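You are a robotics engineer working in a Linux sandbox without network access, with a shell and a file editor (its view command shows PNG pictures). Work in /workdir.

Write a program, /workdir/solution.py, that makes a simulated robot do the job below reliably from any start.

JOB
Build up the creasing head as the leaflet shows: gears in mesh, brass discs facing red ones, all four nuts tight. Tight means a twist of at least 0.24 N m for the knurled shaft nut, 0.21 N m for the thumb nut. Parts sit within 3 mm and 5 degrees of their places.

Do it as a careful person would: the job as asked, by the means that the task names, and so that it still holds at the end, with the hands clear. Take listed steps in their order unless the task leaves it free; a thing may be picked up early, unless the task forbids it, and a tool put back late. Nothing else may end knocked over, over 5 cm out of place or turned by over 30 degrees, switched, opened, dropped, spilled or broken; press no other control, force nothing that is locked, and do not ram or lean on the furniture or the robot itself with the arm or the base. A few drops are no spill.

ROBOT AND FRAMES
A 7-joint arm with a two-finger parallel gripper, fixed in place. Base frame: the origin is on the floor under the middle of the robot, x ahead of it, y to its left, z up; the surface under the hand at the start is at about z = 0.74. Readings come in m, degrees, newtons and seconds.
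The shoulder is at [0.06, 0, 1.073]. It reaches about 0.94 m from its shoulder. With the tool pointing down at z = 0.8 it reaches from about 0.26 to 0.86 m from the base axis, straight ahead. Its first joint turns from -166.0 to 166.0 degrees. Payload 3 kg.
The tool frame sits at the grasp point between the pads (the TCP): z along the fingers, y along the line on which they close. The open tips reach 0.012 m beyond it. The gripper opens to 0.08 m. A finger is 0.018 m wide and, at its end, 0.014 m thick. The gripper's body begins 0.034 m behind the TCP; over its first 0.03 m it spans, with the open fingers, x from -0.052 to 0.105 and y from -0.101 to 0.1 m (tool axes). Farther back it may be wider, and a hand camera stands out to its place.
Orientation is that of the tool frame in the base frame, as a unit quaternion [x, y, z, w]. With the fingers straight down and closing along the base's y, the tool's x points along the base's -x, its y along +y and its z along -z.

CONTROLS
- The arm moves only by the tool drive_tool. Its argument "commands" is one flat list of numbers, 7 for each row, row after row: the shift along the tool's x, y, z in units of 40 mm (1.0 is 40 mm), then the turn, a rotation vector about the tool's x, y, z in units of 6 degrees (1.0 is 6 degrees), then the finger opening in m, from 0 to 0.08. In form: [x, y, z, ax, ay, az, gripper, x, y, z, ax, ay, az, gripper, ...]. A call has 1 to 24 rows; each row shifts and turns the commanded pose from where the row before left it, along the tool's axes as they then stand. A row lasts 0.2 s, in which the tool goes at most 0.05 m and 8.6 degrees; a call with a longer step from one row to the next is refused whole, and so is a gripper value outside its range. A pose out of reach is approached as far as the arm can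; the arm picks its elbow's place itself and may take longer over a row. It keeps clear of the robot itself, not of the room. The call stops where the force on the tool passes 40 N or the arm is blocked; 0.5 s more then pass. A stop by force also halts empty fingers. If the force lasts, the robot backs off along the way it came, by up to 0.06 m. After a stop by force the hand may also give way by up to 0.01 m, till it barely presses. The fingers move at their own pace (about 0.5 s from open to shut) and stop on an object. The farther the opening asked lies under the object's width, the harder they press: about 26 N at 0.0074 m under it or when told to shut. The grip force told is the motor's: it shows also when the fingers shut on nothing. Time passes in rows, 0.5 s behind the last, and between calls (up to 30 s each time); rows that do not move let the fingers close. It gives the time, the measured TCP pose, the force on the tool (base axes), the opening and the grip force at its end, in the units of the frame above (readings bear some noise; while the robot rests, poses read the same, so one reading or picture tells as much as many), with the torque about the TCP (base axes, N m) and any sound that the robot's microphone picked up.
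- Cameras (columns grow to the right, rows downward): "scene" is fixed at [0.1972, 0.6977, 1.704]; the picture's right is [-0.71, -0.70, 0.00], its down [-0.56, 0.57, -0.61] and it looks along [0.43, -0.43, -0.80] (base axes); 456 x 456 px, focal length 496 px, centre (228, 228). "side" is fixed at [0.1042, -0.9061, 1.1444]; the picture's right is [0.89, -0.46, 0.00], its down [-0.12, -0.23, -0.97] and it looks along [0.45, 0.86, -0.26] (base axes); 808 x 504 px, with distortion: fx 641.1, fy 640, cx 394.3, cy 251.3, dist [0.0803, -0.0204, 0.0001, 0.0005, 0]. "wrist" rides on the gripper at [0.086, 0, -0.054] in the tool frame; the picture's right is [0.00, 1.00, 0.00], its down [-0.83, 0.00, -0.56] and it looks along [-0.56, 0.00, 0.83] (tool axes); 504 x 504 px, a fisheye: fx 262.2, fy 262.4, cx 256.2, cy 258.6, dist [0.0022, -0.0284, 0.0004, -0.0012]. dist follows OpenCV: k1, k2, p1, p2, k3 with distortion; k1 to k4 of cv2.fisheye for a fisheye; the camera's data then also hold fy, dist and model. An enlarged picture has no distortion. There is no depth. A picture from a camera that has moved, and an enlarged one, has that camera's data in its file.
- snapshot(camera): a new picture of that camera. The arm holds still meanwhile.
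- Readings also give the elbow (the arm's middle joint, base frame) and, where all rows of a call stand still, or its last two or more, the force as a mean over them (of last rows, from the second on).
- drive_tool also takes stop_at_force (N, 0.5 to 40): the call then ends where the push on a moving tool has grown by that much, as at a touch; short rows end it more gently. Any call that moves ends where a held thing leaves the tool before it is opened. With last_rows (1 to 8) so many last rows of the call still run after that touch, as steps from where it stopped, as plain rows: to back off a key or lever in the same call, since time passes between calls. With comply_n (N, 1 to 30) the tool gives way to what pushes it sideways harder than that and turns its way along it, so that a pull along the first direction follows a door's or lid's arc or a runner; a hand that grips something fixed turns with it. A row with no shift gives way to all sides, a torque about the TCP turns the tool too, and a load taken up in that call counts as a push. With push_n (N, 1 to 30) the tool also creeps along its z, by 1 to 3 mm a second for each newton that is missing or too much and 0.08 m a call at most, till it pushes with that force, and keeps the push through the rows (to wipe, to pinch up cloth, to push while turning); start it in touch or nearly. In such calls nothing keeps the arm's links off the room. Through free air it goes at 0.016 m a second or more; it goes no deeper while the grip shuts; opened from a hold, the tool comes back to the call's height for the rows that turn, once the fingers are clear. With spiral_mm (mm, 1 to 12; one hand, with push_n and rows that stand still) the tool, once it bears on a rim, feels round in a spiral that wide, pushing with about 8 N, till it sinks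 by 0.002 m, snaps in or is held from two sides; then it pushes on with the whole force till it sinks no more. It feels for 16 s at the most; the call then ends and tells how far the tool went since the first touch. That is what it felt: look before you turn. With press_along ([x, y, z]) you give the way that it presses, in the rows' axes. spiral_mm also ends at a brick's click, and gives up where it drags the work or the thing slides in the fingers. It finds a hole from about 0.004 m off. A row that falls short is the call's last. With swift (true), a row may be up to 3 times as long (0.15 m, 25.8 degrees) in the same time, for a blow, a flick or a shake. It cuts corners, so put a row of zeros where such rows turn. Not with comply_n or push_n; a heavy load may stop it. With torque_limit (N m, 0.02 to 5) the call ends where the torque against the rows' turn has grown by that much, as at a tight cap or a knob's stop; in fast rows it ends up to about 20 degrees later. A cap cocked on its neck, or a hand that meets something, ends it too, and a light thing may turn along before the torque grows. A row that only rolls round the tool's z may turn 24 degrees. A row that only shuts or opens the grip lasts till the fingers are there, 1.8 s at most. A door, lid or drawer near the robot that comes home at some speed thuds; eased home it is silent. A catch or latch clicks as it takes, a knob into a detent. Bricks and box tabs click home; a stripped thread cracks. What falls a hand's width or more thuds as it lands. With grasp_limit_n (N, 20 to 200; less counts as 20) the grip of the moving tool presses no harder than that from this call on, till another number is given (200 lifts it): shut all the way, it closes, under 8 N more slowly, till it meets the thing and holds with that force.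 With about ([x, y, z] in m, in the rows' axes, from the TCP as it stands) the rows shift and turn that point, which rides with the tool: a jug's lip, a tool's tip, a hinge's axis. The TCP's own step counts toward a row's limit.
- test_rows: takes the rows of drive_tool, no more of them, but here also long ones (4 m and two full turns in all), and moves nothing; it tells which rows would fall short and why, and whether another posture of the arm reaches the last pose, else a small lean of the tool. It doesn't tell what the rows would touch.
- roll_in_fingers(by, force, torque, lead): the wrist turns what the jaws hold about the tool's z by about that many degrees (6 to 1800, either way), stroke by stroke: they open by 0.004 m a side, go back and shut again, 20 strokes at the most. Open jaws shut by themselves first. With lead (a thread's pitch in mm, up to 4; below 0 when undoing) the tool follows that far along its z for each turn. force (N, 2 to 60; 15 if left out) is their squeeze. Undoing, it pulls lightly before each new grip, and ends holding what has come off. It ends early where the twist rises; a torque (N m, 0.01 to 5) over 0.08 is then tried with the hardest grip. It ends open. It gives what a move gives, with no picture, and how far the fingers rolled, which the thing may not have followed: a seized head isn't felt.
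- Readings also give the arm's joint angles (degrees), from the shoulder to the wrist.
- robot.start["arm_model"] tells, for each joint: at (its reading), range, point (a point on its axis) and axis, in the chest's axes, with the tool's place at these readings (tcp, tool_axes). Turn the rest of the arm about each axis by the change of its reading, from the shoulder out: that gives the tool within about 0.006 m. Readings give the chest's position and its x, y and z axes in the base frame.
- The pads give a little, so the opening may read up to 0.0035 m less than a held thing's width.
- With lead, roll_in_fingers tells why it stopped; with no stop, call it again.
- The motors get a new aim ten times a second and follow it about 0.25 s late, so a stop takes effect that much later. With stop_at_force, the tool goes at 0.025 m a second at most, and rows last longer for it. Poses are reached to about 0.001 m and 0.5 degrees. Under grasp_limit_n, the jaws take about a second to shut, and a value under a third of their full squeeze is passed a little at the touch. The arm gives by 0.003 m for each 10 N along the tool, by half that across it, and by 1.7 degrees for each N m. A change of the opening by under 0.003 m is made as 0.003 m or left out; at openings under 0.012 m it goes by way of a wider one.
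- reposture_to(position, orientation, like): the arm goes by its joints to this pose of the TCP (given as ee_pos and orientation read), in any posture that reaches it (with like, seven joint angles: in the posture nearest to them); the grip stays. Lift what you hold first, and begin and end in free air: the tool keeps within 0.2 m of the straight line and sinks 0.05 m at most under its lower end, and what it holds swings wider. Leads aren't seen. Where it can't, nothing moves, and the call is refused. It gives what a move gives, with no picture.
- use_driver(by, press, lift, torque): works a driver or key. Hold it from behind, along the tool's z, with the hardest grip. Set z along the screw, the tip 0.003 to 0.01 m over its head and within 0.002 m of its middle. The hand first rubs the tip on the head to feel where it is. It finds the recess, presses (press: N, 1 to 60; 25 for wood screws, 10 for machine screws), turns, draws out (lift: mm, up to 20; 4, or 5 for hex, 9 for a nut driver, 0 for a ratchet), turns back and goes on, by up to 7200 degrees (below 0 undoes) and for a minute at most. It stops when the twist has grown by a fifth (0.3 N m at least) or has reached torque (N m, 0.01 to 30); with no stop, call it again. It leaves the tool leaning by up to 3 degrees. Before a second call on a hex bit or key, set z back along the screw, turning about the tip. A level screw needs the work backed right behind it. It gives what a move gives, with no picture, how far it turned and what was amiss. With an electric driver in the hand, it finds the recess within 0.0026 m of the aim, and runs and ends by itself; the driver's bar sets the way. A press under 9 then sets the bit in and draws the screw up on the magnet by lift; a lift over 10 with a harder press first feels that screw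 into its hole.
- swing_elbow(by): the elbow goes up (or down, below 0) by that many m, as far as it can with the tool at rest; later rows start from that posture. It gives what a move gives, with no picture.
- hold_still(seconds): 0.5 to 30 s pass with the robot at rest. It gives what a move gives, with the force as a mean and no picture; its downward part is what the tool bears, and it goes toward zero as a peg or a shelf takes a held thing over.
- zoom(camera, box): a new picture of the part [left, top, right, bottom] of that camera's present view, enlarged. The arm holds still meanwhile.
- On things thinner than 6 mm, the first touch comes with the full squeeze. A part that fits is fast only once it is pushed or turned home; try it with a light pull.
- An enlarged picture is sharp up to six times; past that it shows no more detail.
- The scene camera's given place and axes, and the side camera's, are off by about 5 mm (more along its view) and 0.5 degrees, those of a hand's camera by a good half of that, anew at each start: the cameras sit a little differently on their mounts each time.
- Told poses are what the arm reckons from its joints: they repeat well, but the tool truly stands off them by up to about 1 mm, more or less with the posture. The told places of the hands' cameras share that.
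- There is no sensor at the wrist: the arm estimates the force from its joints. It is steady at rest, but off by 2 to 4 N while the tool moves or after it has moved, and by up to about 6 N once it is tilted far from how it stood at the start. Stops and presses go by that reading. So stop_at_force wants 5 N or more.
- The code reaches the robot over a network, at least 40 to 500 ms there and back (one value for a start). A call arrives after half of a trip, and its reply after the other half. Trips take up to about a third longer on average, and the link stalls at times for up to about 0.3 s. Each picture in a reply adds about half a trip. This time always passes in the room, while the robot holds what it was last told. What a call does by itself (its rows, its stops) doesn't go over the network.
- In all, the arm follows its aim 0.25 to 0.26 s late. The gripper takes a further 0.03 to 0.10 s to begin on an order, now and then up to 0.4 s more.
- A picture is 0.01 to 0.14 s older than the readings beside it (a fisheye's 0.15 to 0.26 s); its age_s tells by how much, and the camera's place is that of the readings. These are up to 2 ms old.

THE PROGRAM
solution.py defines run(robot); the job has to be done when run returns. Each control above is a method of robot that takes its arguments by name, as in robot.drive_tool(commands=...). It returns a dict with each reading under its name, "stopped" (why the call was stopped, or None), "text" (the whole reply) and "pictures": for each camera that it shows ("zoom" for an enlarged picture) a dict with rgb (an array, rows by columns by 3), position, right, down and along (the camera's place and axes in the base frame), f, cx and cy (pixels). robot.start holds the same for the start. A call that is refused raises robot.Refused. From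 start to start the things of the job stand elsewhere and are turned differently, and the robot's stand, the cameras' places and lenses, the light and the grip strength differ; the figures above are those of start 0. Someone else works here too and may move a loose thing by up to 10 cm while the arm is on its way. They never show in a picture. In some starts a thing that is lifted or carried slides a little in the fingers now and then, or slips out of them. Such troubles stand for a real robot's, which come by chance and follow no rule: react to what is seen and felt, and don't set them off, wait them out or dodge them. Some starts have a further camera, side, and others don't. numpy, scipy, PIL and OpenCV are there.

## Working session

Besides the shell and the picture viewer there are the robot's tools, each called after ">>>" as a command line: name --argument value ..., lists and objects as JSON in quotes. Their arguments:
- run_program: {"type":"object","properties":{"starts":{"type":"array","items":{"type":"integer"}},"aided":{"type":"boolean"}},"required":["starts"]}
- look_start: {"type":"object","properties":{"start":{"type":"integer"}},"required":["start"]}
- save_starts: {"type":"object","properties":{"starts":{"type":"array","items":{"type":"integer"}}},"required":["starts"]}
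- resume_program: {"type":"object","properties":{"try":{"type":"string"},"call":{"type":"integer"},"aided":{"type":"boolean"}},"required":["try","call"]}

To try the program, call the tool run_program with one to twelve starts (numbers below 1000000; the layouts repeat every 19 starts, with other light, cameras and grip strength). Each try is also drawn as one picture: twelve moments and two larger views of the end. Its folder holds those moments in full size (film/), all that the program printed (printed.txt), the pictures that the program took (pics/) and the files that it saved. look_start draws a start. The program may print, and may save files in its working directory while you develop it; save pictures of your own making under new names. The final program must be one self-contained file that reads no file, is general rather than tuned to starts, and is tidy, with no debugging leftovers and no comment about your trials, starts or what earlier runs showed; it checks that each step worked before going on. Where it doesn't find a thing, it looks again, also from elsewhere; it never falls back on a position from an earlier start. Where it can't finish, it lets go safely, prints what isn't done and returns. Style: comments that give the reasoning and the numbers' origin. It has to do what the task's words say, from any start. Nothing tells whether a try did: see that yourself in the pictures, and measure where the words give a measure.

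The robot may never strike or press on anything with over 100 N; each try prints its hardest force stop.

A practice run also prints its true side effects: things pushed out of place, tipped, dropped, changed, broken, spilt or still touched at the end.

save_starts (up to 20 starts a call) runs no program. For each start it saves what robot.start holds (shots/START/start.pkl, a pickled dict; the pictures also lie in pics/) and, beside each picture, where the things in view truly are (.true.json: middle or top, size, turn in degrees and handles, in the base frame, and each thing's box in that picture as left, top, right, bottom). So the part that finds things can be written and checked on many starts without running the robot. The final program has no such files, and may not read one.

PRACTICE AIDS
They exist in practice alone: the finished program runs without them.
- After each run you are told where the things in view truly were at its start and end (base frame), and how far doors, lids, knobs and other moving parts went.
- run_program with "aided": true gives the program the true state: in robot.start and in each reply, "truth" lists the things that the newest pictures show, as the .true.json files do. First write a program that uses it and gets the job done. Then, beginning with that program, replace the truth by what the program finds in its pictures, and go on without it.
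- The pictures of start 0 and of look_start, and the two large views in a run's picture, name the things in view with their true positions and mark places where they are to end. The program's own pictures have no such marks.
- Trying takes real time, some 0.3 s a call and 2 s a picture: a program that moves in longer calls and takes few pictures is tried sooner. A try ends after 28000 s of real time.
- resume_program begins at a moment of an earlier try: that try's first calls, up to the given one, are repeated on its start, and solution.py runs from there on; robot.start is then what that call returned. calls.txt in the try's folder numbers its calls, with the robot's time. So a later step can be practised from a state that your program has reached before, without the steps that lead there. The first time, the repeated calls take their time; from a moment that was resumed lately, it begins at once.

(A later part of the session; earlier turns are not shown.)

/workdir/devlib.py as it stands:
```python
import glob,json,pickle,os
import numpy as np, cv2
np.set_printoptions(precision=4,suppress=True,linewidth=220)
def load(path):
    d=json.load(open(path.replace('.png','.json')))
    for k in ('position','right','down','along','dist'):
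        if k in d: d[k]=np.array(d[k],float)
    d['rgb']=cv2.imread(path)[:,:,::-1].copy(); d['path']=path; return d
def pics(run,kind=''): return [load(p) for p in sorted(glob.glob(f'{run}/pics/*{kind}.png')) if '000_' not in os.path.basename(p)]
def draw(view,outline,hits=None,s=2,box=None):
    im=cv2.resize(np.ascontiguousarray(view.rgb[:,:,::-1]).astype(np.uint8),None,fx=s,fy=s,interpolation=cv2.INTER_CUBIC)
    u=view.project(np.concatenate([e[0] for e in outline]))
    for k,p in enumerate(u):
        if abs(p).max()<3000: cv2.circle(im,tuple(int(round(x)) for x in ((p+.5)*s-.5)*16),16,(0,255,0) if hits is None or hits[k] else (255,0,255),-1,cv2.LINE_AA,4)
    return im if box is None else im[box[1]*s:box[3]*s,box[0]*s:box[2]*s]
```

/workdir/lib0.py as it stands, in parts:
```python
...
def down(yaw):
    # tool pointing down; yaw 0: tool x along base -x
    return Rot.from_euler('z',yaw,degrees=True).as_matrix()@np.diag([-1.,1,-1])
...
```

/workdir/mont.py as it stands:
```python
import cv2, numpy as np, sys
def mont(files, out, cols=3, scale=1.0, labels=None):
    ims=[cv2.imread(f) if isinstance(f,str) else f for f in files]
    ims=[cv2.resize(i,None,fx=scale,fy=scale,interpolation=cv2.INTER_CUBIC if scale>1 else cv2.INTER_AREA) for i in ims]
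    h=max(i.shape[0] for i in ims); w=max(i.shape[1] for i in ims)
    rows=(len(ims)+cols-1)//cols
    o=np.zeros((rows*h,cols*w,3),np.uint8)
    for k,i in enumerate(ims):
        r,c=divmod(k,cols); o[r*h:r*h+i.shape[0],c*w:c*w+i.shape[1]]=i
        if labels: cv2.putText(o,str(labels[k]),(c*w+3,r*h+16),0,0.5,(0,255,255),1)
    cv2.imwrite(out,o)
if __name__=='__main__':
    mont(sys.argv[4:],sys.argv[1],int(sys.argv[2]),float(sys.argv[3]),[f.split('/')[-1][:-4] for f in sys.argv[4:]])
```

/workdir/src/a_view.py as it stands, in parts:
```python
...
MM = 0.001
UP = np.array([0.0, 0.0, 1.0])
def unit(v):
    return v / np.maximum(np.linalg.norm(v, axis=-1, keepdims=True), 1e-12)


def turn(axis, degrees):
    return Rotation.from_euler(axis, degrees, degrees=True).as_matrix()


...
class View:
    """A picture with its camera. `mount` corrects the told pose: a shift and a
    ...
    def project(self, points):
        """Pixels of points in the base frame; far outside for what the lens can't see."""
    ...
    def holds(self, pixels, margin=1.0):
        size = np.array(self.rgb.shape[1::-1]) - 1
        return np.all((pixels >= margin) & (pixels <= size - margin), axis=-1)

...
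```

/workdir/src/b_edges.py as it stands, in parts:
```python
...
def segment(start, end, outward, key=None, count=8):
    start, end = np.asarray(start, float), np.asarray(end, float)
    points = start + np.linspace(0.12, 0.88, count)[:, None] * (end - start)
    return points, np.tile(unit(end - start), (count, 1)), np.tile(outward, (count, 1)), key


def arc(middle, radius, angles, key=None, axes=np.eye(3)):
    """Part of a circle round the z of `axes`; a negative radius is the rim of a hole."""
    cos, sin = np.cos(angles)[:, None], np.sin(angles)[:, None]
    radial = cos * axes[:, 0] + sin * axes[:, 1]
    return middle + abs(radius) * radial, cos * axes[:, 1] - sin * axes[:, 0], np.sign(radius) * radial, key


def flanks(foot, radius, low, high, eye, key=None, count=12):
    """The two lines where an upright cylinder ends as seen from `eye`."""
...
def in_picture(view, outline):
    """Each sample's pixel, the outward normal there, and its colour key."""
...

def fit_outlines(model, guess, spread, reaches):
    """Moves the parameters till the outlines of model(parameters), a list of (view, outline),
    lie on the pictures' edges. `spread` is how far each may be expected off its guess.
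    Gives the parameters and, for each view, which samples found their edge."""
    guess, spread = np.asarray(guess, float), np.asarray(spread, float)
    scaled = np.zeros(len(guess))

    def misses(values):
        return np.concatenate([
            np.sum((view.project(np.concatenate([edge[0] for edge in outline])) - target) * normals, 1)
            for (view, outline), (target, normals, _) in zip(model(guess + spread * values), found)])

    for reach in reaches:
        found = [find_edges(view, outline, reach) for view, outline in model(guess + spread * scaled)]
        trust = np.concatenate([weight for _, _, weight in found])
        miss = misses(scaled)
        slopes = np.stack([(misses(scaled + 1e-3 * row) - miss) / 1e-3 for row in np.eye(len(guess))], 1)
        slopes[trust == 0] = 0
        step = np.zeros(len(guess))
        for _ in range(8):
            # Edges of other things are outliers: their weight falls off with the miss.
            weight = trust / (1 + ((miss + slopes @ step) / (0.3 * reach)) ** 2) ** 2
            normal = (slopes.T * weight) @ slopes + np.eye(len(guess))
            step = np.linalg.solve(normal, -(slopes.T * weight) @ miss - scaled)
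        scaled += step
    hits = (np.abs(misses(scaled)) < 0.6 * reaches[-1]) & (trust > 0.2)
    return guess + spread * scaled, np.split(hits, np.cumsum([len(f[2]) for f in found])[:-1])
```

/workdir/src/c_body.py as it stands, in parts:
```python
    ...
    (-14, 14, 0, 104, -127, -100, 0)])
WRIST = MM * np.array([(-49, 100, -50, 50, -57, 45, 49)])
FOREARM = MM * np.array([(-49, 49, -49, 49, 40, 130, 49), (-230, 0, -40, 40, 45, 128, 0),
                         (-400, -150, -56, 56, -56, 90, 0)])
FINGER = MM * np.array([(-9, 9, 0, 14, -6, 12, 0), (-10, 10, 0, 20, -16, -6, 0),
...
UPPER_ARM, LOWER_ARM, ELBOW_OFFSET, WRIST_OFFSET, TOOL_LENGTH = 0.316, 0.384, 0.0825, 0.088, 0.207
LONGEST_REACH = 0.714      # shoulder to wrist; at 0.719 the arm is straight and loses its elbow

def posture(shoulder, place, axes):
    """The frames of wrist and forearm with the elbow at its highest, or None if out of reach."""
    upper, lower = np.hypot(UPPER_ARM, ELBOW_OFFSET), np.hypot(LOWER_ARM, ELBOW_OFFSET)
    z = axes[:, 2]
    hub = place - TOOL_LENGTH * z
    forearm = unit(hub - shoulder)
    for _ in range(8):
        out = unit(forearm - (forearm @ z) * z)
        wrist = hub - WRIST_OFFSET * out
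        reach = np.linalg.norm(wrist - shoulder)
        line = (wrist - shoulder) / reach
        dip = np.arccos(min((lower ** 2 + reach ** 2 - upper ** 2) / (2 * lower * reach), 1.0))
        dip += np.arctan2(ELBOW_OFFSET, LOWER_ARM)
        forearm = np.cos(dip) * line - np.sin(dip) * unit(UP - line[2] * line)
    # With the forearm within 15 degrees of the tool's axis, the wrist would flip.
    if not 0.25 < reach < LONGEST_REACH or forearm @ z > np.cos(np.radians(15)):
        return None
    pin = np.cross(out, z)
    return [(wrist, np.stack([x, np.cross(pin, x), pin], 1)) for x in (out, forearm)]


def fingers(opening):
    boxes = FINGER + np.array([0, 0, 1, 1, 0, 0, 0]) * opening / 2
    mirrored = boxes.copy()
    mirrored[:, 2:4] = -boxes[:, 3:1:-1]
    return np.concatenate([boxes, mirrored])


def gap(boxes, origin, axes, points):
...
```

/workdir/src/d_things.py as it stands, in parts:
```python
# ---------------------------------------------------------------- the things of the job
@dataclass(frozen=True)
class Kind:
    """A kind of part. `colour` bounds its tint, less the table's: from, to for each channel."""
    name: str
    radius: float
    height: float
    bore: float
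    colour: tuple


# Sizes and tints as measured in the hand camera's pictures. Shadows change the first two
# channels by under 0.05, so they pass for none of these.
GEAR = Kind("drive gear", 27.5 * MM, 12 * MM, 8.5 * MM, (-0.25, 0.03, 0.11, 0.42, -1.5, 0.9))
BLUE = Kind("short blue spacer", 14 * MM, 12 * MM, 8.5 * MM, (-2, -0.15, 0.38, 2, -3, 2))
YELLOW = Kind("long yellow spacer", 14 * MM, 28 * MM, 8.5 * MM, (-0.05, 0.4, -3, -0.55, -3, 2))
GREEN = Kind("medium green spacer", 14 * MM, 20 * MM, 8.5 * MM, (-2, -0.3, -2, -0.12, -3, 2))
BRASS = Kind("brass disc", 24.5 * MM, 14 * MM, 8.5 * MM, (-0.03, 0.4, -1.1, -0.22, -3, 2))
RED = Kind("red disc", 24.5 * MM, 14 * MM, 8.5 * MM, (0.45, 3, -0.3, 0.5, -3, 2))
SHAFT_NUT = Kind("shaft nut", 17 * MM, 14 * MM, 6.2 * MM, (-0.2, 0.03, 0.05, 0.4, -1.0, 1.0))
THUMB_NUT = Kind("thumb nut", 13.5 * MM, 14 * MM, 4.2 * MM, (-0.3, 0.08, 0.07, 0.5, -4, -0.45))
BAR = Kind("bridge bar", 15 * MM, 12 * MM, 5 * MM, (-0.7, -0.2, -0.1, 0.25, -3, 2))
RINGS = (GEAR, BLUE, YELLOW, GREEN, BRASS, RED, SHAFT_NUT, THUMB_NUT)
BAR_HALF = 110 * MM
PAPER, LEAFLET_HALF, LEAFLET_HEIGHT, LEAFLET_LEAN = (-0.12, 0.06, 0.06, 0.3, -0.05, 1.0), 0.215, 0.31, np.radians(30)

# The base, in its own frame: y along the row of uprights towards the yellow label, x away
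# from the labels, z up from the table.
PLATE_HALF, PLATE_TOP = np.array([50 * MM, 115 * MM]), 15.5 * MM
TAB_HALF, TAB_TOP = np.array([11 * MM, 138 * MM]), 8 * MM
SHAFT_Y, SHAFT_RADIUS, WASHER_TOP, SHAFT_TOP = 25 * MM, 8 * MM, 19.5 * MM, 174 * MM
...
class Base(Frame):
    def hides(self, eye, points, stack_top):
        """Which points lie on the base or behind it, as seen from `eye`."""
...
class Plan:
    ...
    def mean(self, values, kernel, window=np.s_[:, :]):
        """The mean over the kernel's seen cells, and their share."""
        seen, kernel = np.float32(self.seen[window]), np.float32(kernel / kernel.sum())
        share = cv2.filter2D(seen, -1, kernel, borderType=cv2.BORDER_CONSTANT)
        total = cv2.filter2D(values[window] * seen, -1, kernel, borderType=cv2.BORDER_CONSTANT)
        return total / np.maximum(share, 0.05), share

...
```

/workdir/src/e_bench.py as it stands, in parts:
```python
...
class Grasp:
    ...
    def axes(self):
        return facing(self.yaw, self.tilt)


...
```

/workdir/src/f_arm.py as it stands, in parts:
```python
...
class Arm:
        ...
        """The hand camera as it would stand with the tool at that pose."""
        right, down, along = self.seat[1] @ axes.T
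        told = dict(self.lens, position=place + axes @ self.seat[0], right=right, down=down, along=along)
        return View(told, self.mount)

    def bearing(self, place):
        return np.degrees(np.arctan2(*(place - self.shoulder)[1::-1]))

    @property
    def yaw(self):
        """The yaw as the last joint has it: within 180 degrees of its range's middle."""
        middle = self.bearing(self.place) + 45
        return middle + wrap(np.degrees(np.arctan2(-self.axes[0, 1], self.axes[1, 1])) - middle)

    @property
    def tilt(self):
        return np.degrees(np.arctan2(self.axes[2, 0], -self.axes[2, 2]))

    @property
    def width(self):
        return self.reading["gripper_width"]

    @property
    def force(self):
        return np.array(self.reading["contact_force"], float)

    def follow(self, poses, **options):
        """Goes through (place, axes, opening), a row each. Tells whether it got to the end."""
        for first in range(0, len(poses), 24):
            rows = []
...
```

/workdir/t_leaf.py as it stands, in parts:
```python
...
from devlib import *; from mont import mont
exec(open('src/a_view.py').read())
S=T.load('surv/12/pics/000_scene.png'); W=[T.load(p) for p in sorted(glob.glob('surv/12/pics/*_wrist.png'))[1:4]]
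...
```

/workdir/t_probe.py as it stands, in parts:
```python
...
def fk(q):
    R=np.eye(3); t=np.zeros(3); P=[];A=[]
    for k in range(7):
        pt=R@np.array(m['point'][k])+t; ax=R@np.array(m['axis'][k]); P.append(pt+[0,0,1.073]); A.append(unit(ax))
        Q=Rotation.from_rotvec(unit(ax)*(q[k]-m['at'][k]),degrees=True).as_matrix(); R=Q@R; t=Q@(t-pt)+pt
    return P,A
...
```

```bash
cd /workdir && python - <<'E'
s=open('src/c_body.py').read()
s=s.replace('''WRIST = MM * np.array([(-49, 100, -50, 50, -57, 45, 49)])
FOREARM = MM * np.array([(-49, 49, -49, 49, 40, 130, 49), (-230, 0, -40, 40, 45, 128, 0),
                         (-400, -150, -56, 56, -56, 90, 0)])''','''WRIST = MM * np.array([(-50, 100, -50, 50, -45, 45, 50), (10, 60, 0, 57, -44, 44, 0)])
FOREARM = MM * np.array([(-50, 50, -50, 50, 40, 90, 50), (-47, 47, -47, 47, 90, 131, 47),
                         (-230, 0, -40, 40, 45, 128, 0), (-400, -150, -56, 56, -56, 90, 0)])''')
s=s.replace('''def posture(shoulder, place, axes):
    """The frames of wrist and forearm with the elbow at its highest, or None if out of reach."""''','''def posture(shoulder, place, axes, swivel):
    """The frames of wrist and forearm, or None if out of reach. The swivel is how many degrees
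    the elbow stands off its highest place, round the line from shoulder to wrist."""''')
s=s.replace('''        forearm = np.cos(dip) * line - np.sin(dip) * unit(UP - line[2] * line)
''','''        up = unit(UP - line[2] * line)
        elbow = np.cos(np.radians(swivel)) * up + np.sin(np.radians(swivel)) * np.cross(line, up)
        forearm = np.cos(dip) * line - np.sin(dip) * elbow
''')
open('src/c_body.py','w').write(s)

s=open('src/f_arm.py').read()
s=s.replace('''    @property
    def width(self):''','''    @property
    def swivel(self):
        """The elbow's swivel, as posture() takes it, from the joint angles."""
        model, turned, shift, pivots = self.robot.start["arm_model"], np.eye(3), np.zeros(3), []
        for at, point, axis, angle in zip(model["at"], model["point"], model["axis"], self.reading["joint angles"]):
            pivots.append(turned @ point + shift)
            step = Rotation.from_rotvec(unit(turned @ axis) * (angle - at), degrees=True).as_matrix()
            turned, shift = step @ turned, step @ (shift - pivots[-1]) + pivots[-1]
        elbow, line = pivots[3] - pivots[1], unit(pivots[4] - pivots[1])
        up = unit(UP - line[2] * line)
        return np.degrees(np.arctan2(elbow @ np.cross(line, up), elbow @ up))

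    @property
    def width(self):''')
open('src/f_arm.py','w').write(s)
E
cat > t_sw.py <<'E'
from t_probe import *
sh=np.array([.06,0,1.073])
for run in ('017_start0','015_start0','013_start0','010_start0'):
  o=[]
  for n,name,kw,r,_ in pickle.load(open(f'runs/{run}/trace.pkl','rb')):
    if 'ee_pos' in r and r['ee_pos'][2]<0.86:
        P,A=fk(r['joint angles']); ax=Rotation.from_quat(r['orientation']).as_matrix(); pl=np.array(r['ee_pos'])
        line=unit(P[4]-sh); e=P[3]-sh; up=unit(UP-line[2]*line); sw=np.degrees(np.arctan2(e@np.cross(line,up),e@up))
        L=posture(sh,pl,ax,sw); o.append((round(sw),round(np.linalg.norm(L[0][0]-P[4])*1000) if L else None))
  print(run,o[::2])
t0=time.time()
for _ in range(200): posture(sh,pl,ax,5)
print((time.time()-t0)/200)
E
python t_sw.py
```

```text
017_start0 [(7, 1), (5, 0), (6, 0), (8, 1), (6, 0), (8, 1), (8, 1), (9, 1), (9, 1), (9, 1), (10, 0), (8, 0), (7, 0), (11, 1)]
015_start0 [(-7, 0), (2, 0)]
013_start0 [(3, None), (2, None), (-9, 1)]
010_start0 [(-10, 1), (-10, 1), (-2, None), (-5, 0), (-7, 1)]
0.0006101489067077637
```

```bash
cd /workdir && python - <<'E'
s=open('src/c_body.py').read()
a=s.index('    forearm = unit(hub - shoulder)'); b=s.index('def fingers')
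s=s[:a]+'''    forearm = unit(hub - shoulder)
    ahead = unit(forearm * [1, 1, 0])
    for _ in range(6):
        # Joint 7 stands on the far side of the wrist, also where the forearm hangs straight down.
        out = forearm - (forearm @ z) * z
        out = unit(np.sign(out @ ahead) * out + 0.02 * (ahead - (ahead @ z) * z))
        wrist = hub - WRIST_OFFSET * out
        reach = np.linalg.norm(wrist - shoulder)
        line = (wrist - shoulder) / reach
        dip = np.arccos(min((lower ** 2 + reach ** 2 - upper ** 2) / (2 * lower * reach), 1.0))
        dip += np.arctan2(ELBOW_OFFSET, LOWER_ARM)
        up = unit(UP - line[2] * line)
        elbow = np.cos(np.radians(swivel)) * up + np.sin(np.radians(swivel)) * cross(line, up)
        forearm = np.cos(dip) * line - np.sin(dip) * elbow
    # Joint 7 cannot stand between 119 and 151 degrees; 8 more are kept free on each side.
    roll = np.degrees(np.arctan2(out @ axes[:, 1], -out @ axes[:, 0]))
    if not 0.22 < reach < LONGEST_REACH or out @ ahead < 0.5 or 111 < roll < 159:
        return None
    pin = cross(out, z)
    return [(wrist, np.stack([x, cross(pin, x), pin], 1)) for x in (out, forearm)]


'''+s[b:]
open('src/c_body.py','w').write(s)
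s=open('src/a_view.py').read()
s=s.replace('''def turn(axis''','''def cross(a, b):
    """Many times quicker than numpy's for one pair of vectors."""
    return np.array([a[1] * b[2] - a[2] * b[1], a[2] * b[0] - a[0] * b[2], a[0] * b[1] - a[1] * b[0]])


def turn(axis''')
open('src/a_view.py','w').write(s)
E
python t_sw.py; python - <<'E'
import json,glob
seen={}
for f in glob.glob('/workdir/shots/0/pics/*.true.json'):
    for t in json.load(open(f))['things']: seen[t['name']]=t['size']
print(seen)
E
python mont.py v/a.png 3 1.2 runs/008_start0/pics/008_zoom.png runs/008_start0/pics/043_zoom.png runs/010_start0/pics/095_zoom.png runs/009_start0/pics/071_zoom.png runs/013_start0/pics/220_zoom.png runs/013_start0/pics/237_zoom.png
```

```text
017_start0 [(7, 1), (5, 1), (6, 1), (8, 0), (6, 1), (8, 1), (8, 1), (9, 1), (9, 1), (9, 1), (10, 1), (8, 1), (7, 1), (11, 1)]
015_start0 [(-7, 0), (2, 0)]
013_start0 [(3, 1), (2, 2), (-9, 1)]
010_start0 [(-10, 0), (-10, 1), (-2, 2), (-5, 1), (-7, 0)]
0.00044570565223693847
{'drive gear': [0.055, 0.055, 0.012], 'short blue spacer': [0.028, 0.028, 0.012], 'brass creasing disc': [0.049, 0.049, 0.014], 'long yellow spacer': [0.028, 0.028, 0.028], 'medium green spacer': [0.028, 0.028, 0.02], 'red grooved disc': [0.049, 0.049, 0.014], 'bridge bar': [0.22, 0.03, 0.012], 'knurled shaft nut': [0.034, 0.034, 0.014]}
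```

View /workdir/v/a.png

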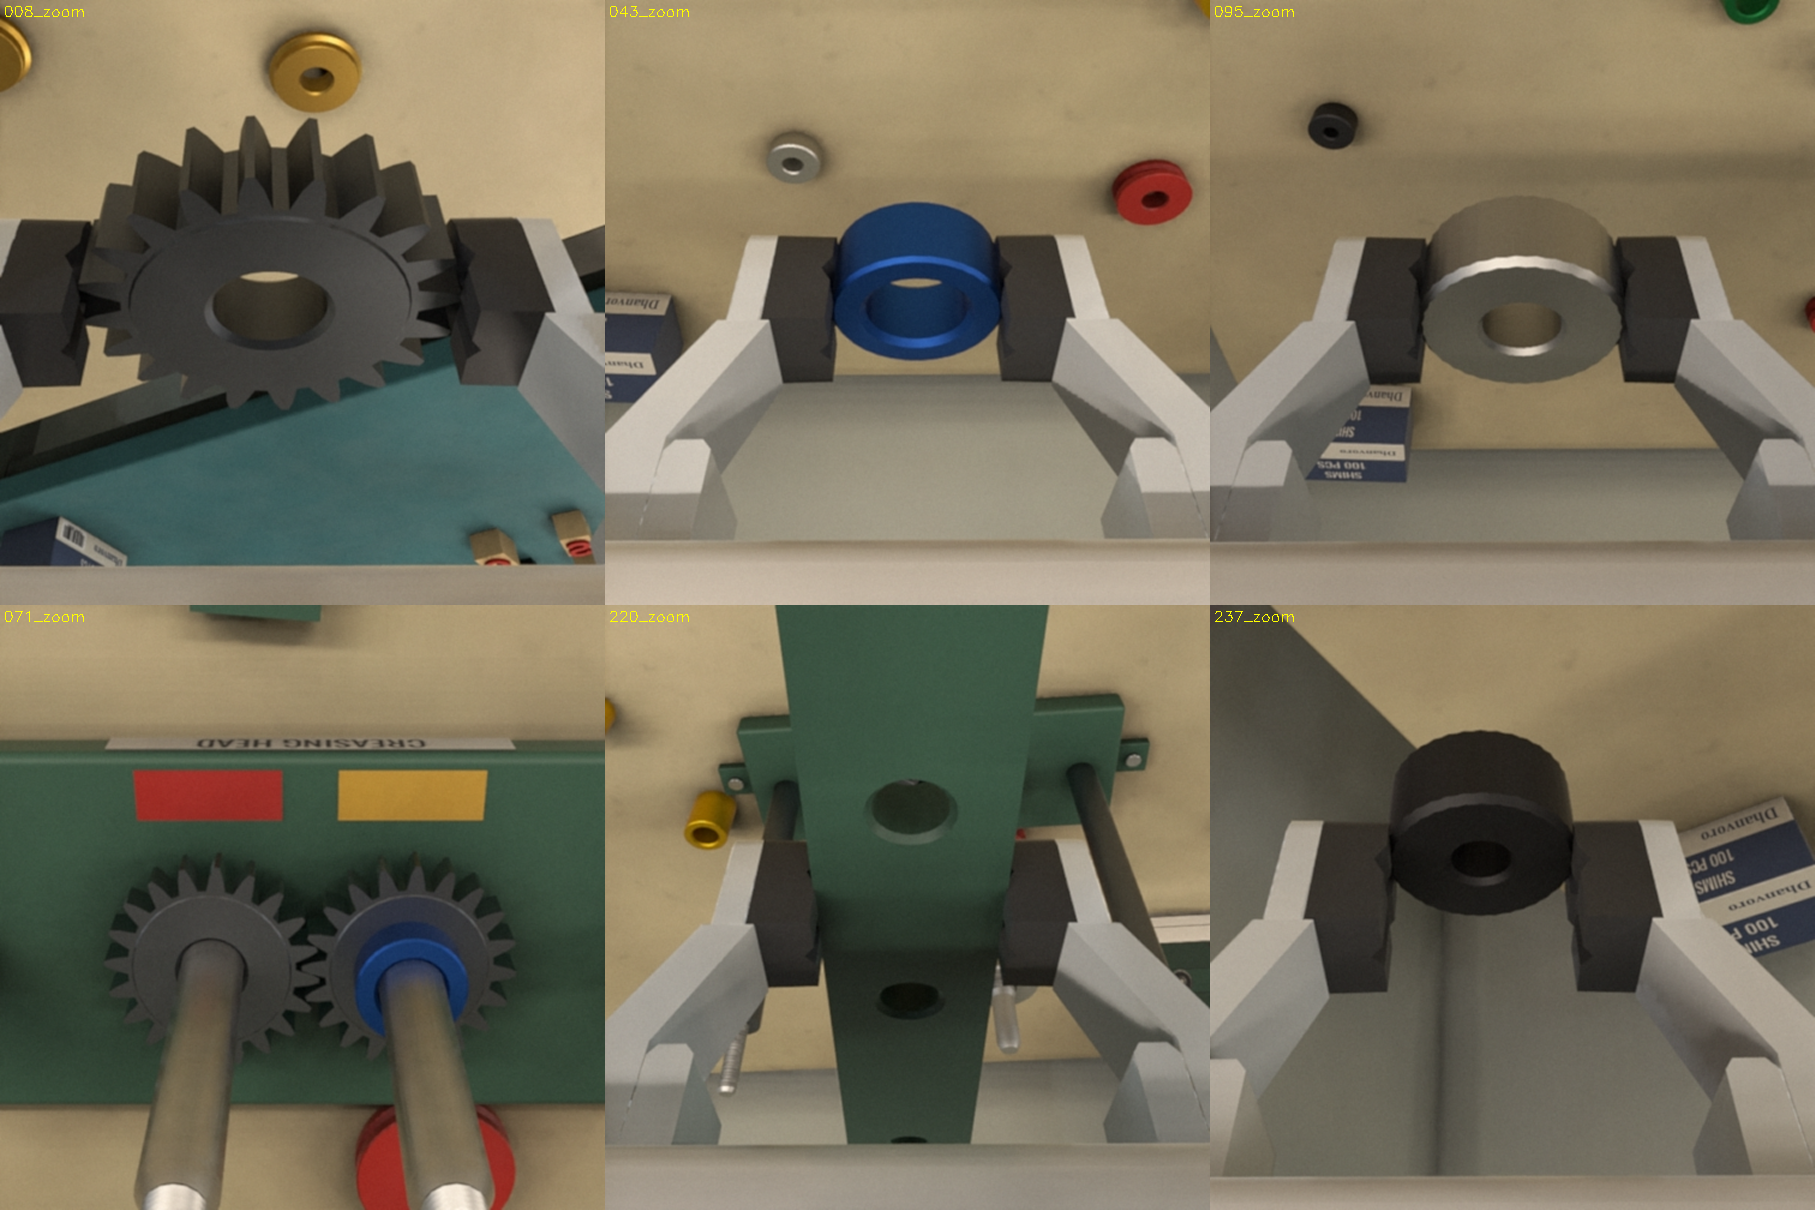

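```bash
cd /workdir && cat > src/g_shapes.py <<'E'


# ---------------------------------------------------------------- the parts' outlines
# In a part's own frame: z up from the middle of its underside, x along the bar or a gear's tooth.
def turned_outline(profile, eye, count=40):
    """What shows of a turned part. The profile lists (radius, height) from the underside's
    rim round the outside to the bore; an edge shows where a face next to it does."""
    corners = np.array(profile) * MM
    sides = np.diff(np.vstack([corners[0] * [0, 1], corners, corners[-1] * [1, 0]]), axis=0)
    normals = unit(sides[:, ::-1] * [1, -1])
    angles = (np.arange(count) + 0.5) * 2 * np.pi / count
    radial = np.stack([np.cos(angles), np.sin(angles), 0 * angles], 1)
    outline = []
    for k, (radius, z) in enumerate(corners):
        rays = unit(eye - radius * radial - z * UP)
        shows = (normals[k:k + 2] @ [np.sum(rays * radial, 1), rays[:, 2]]).max(0) > 0.1
        outline.append(arc(z * UP, radius, angles[shows]))
        if k and normals[k, 0] > 0.95 and sides[k, 1] > 3 * MM:
            outline += flanks(np.zeros(3), radius, z - sides[k, 1], z, eye, count=int(sides[k, 1] / (3 * MM)) + 1)
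    return outline


def outline_of(kind, eye):
    """A part's edges as seen from `eye`."""
    round_about = np.linspace(0, 2 * np.pi, 20, endpoint=False)
    top = kind.height * UP
    if kind is BAR:
        outline = [arc(top + [x, 0, 0], radius, round_about) for x, radius in BAR_HOLES]
        for side in (-1, 1):
            x, y = np.array([BAR_HALF, 0, 0]), np.array([0, BAR.radius, 0])
            outline += [segment(top + side * y - x, top + side * y + x, side * unit(y), count=30),
                        segment(top + side * x - y, top + side * x + y, side * unit(x), count=5)]
        return outline
    outline = turned_outline(kind.profile, eye)
    if kind is GEAR:
        outline = outline[-2:] + [arc(top, GEAR_GROOVE, round_about)]
        for tooth in turn("z", np.arange(0, 360, TOOTH)[:, None]):
            for side in (-1, 1):
                root, tip = (tooth @ [radius, side * half, GEAR.height] for radius, half in TOOTH_FLANK)
                outline.append(segment(root, tip, side * tooth[:, 1], count=2))
    return outline


@dataclass
class Sighting:
    """A part's pose as fitted, how far that is off the expected one (x, y, z in m, then the
    tilt and the turn in degrees), and the share of its outline that was found."""
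    place: np.ndarray
    axes: np.ndarray
    off: np.ndarray
    share: float


def locate(view, kind, place, axes, ranges, hides=None):
    """Looks for a part near the pose (place, axes). `ranges` gives from, to and step for each
    figure of Sighting.off: all of these poses are tried, then the best is fitted."""
    def poses(off):
        turns = Rotation.from_euler("YZ", off[..., 3:], degrees=True).as_matrix()
        return place + off[..., :3] @ axes.T, axes @ turns

    def model(off):
        origin, turned = poses(off)
        return [(view, [(origin + points @ turned.T, tangents @ turned.T, outward @ turned.T, None)])]

    def samples(off):
        origin, turned = poses(off)
        outline = outline_of(kind, (view.eye - origin) @ turned)
        local = [np.concatenate([edge[k] for edge in outline]) for k in range(3)]
        world = origin + local[0] @ turned.T
        shown = view.holds(view.project(world), 3) & ~(hides(world) if hides else False)
        return [values[shown] for values in local]

    ranges = np.array(ranges, float)
    off = np.clip(0, ranges[:, 0], ranges[:, 1])
    points, tangents, outward = samples(off)
    if len(points) < 20:
        return Sighting(place, axes, off, 0.0)
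    scale = view.focal[0] * MM / np.linalg.norm(place - view.eye)
    tries = np.stack(np.meshgrid(*[np.arange(low, high + step / 2, step) for low, high, step in ranges]), -1)
    tries = tries.reshape(-1, 5)
    normals = in_picture(view, model(off)[0][1])[1]
    origins, turns = poses(tries)
    off = tries[np.argmax(edge_scores(view, origins[:, None] + points @ turns.swapaxes(1, 2), normals, 0.4 * scale))]
    for reaches in ((1.2, 0.8), (0.6, 0.4, 0.3)):
        points, tangents, outward = samples(off)
        if len(points) < 20:
            return Sighting(place, axes, off, 0.0)
        off, (hits,) = fit_outlines(model, off, ranges[:, 2], np.maximum(scale * np.array(reaches), 1.5))
    return Sighting(*poses(off), off, hits.mean())
E
python - <<'E'
s=open('/workdir/src/b_edges.py').read()
s=s.replace('''def fit_outlines(''','''def edge_scores(view, points, normals, blur):
    """For each row of points, how well the picture has edges there that run the right way.
    Faint edges count nearly as much as strong ones."""
    blur = max(blur, 1.0)
    smooth, pixels = cv2.GaussianBlur(view.rgb, (0, 0), blur), np.float32(view.project(points))
    dx, dy = (cv2.remap(cv2.Sobel(smooth, -1, *order, scale=blur / 8), pixels, None, cv2.INTER_LINEAR)
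              for order in ((1, 0), (0, 1)))
    x, y = np.float32(normals.T[..., None])
    across, along = np.linalg.norm(dx * x + dy * y, axis=-1), np.linalg.norm(dy * x - dx * y, axis=-1)
    return np.mean((across - along) / (across + along + 8), 1)


def fit_outlines(''')
open('/workdir/src/b_edges.py','w').write(s)
s=open('/workdir/src/d_things.py').read()
a=s.index('@dataclass(frozen=True)'); b=s.index('RINGS = ')
s=s[:a]+'''class Kind:
    """A kind of part. `colour` bounds its tint, less the table's: from, to for each channel.
    `wall` is its outside from the underside up, as (radius, height) in mm."""

    def __init__(self, name, colour, wall, bore, chamfer):
        self.name, self.colour, self.bore = name, colour, bore * MM
        self.radius, self.height = np.max(wall, 0) * MM
        self.profile = wall + [(bore + chamfer, wall[-1][1]), (bore, wall[-1][1] - chamfer)]


def drum(radius, height, chamfer):
    return [(radius - chamfer, 0), (radius, chamfer), (radius, height - chamfer), (radius - chamfer, height)]


# Sizes and tints as measured in the hand camera's pictures. Shadows change the first two
# channels by under 0.05, so they pass for none of these.
GEAR = Kind("drive gear", (-0.25, 0.03, 0.11, 0.42, -1.5, 0.9), [(27.5, 0), (27.5, 12)], 8.5, 1)
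BLUE = Kind("short blue spacer", (-2, -0.15, 0.38, 2, -3, 2), drum(14, 12, 0.8), 8.5, 1)
YELLOW = Kind("long yellow spacer", (-0.05, 0.4, -3, -0.55, -3, 2), drum(14, 28, 0.8), 8.5, 1)
GREEN = Kind("medium green spacer", (-2, -0.3, -2, -0.12, -3, 2), drum(14, 20, 0.8), 8.5, 1)
BRASS = Kind("brass disc", (-0.03, 0.4, -1.1, -0.22, -3, 2), [(21, 0), (22, 1), (22, 5), (24.5, 7), (22, 9), (22, 13), (21, 14)], 8.5, 1)
RED = Kind("red disc", (0.45, 3, -0.3, 0.5, -3, 2), drum(24.5, 14, 0.8), 8.5, 1)
SHAFT_NUT = Kind("shaft nut", (-0.2, 0.03, 0.05, 0.4, -1.0, 1.0), drum(16.8, 14, 1), 6.2, 1)
THUMB_NUT = Kind("thumb nut", (-0.3, 0.08, 0.07, 0.5, -4, -0.45), drum(13.5, 14, 1), 4.2, 1)
BAR = Kind("bridge bar", (-0.7, -0.2, -0.1, 0.25, -3, 2), [(15, 0), (15, 12)], 5, 1)
TOOTH, TOOTH_FLANK, GEAR_GROOVE = 18.0, MM * np.array([(22.3, 2.1), (27.5, 0.65)]), 19.5 * MM
BAR_HOLES = MM * np.array([(-92, 6), (-25, 6), (25, 6), (92, 6)])
'''+s[b:]
open('/workdir/src/d_things.py','w').write(s)
E
cat > lib.py <<'E'
from devlib import *; from mont import mont
import sys
for f in ('a_view','b_edges','c_body','d_things','e_bench','g_shapes'): exec(open(f'/workdir/src/{f}.py').read())
cal=pickle.load(open('/workdir/cal.pkl','rb'))
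MP=np.array([0.0862,0,-0.0541]); MA=Rotation.from_matrix([[0,1,0],[-0.8268,0,-0.5626],[-0.5626,0,0.8268]]).as_matrix()
def tool(v):
    axes=v.told_axes.T@MA; return v.told_eye-axes@MP,axes
def show(v,kind,s,sc=1):
    o=[(s.place+e[0]@s.axes.T,) for e in outline_of(kind,(v.eye-s.place)@s.axes)]
    return draw(v,o,None,sc)
E
cat > t_fit.py <<'E'
from lib import *
ims=[]; q=cal[0].copy()
for f,k in (('008_start0/pics/008',GEAR),('009_start0/pics/062',GEAR),('008_start0/pics/043',BLUE),('010_start0/pics/095',SHAFT_NUT),('013_start0/pics/220',BAR),('013_start0/pics/237',THUMB_NUT)):
    v=View(load(f'runs/{f}_zoom.png'),q[:6]); p,ax=tool(v); t0=time.time()
    s=locate(v,k,p+ax[:,2]*0.0137,ax*[-1,1,-1],[(-.009,.009,.001),(0,0,.001),(-.01,.003,.001),(-24,24,6),(-9,6,3) if k is GEAR else (0,0,.1)])
    print(k.name,(s.off[:3]*1000).round(2),s.off[3:].round(1),round(s.share,2),round(time.time()-t0,1)); ims.append(show(v,k,s,2))
mont(ims,'v/a.png',3,0.6)
E
python t_fit.py
```

```text
drive gear [-7.03 -0.   -6.04] [24.2 -3. ] 1.0 0.9
drive gear [ -3.14  -0.06 -10.2 ] [-6.2  6. ] 1.0 0.6
short blue spacer [ 1.98  0.03 -3.01] [-6.1 -0. ] 1.0 0.1
shaft nut [-0.89 -0.15  3.09] [-17.5   0. ] 1.0 0.1
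bridge bar [ 9.   -0.07  3.  ] [24.  0.] 0.03 0.1
thumb nut [-4.88 -0.08 -4.89] [-23.5   0. ] 1.0 0.1
```

View /workdir/v/a.png

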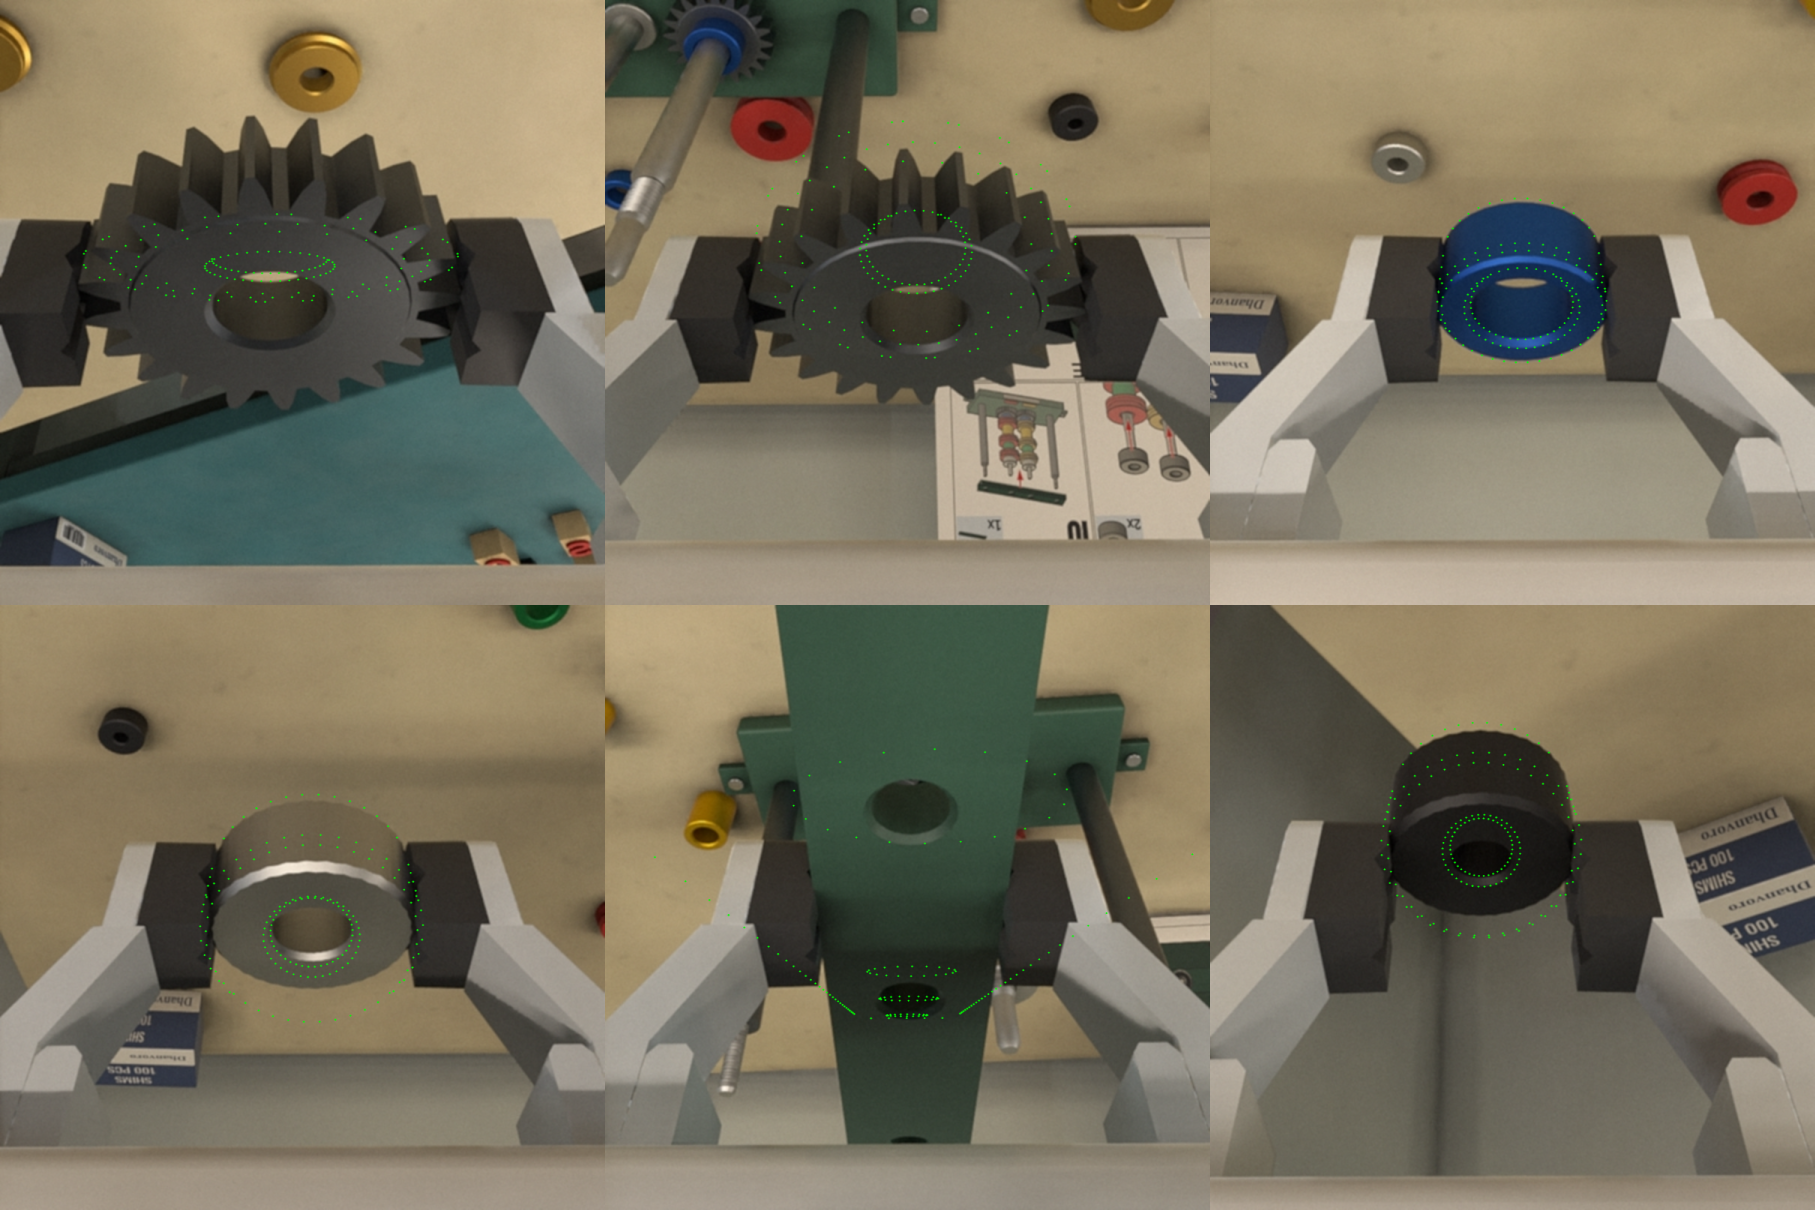

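```bash
cd /workdir && python - <<'E'
s=open('src/g_shapes.py').read()
s=s.replace('''        shown = view.holds(view.project(world), 3) & ~(hides(world) if hides else False)
''','''        shown = view.holds(view.project(world), 3)
        if hides:
            shown &= ~hides(world)
''')
open('src/g_shapes.py','w').write(s)
E
python t_fit.py
```

```text
drive gear [ 0.98 -0.01 -2.1 ] [-0.   5.5] 0.6 0.8
drive gear [ 1.6   0.   -1.96] [0.4 4.2] 0.57 0.6
short blue spacer [-0.28  0.1  -1.55] [ 0.4 -0. ] 0.74 0.1
shaft nut [ 0.59 -0.01 -1.56] [ 0. -0.] 0.78 0.1
bridge bar [-0.71  0.04 -1.19] [-0.   0.1] 0.59 0.1
thumb nut [-4.37 -0.04 -8.75] [ 0.7 -0. ] 0.64 0.1
```

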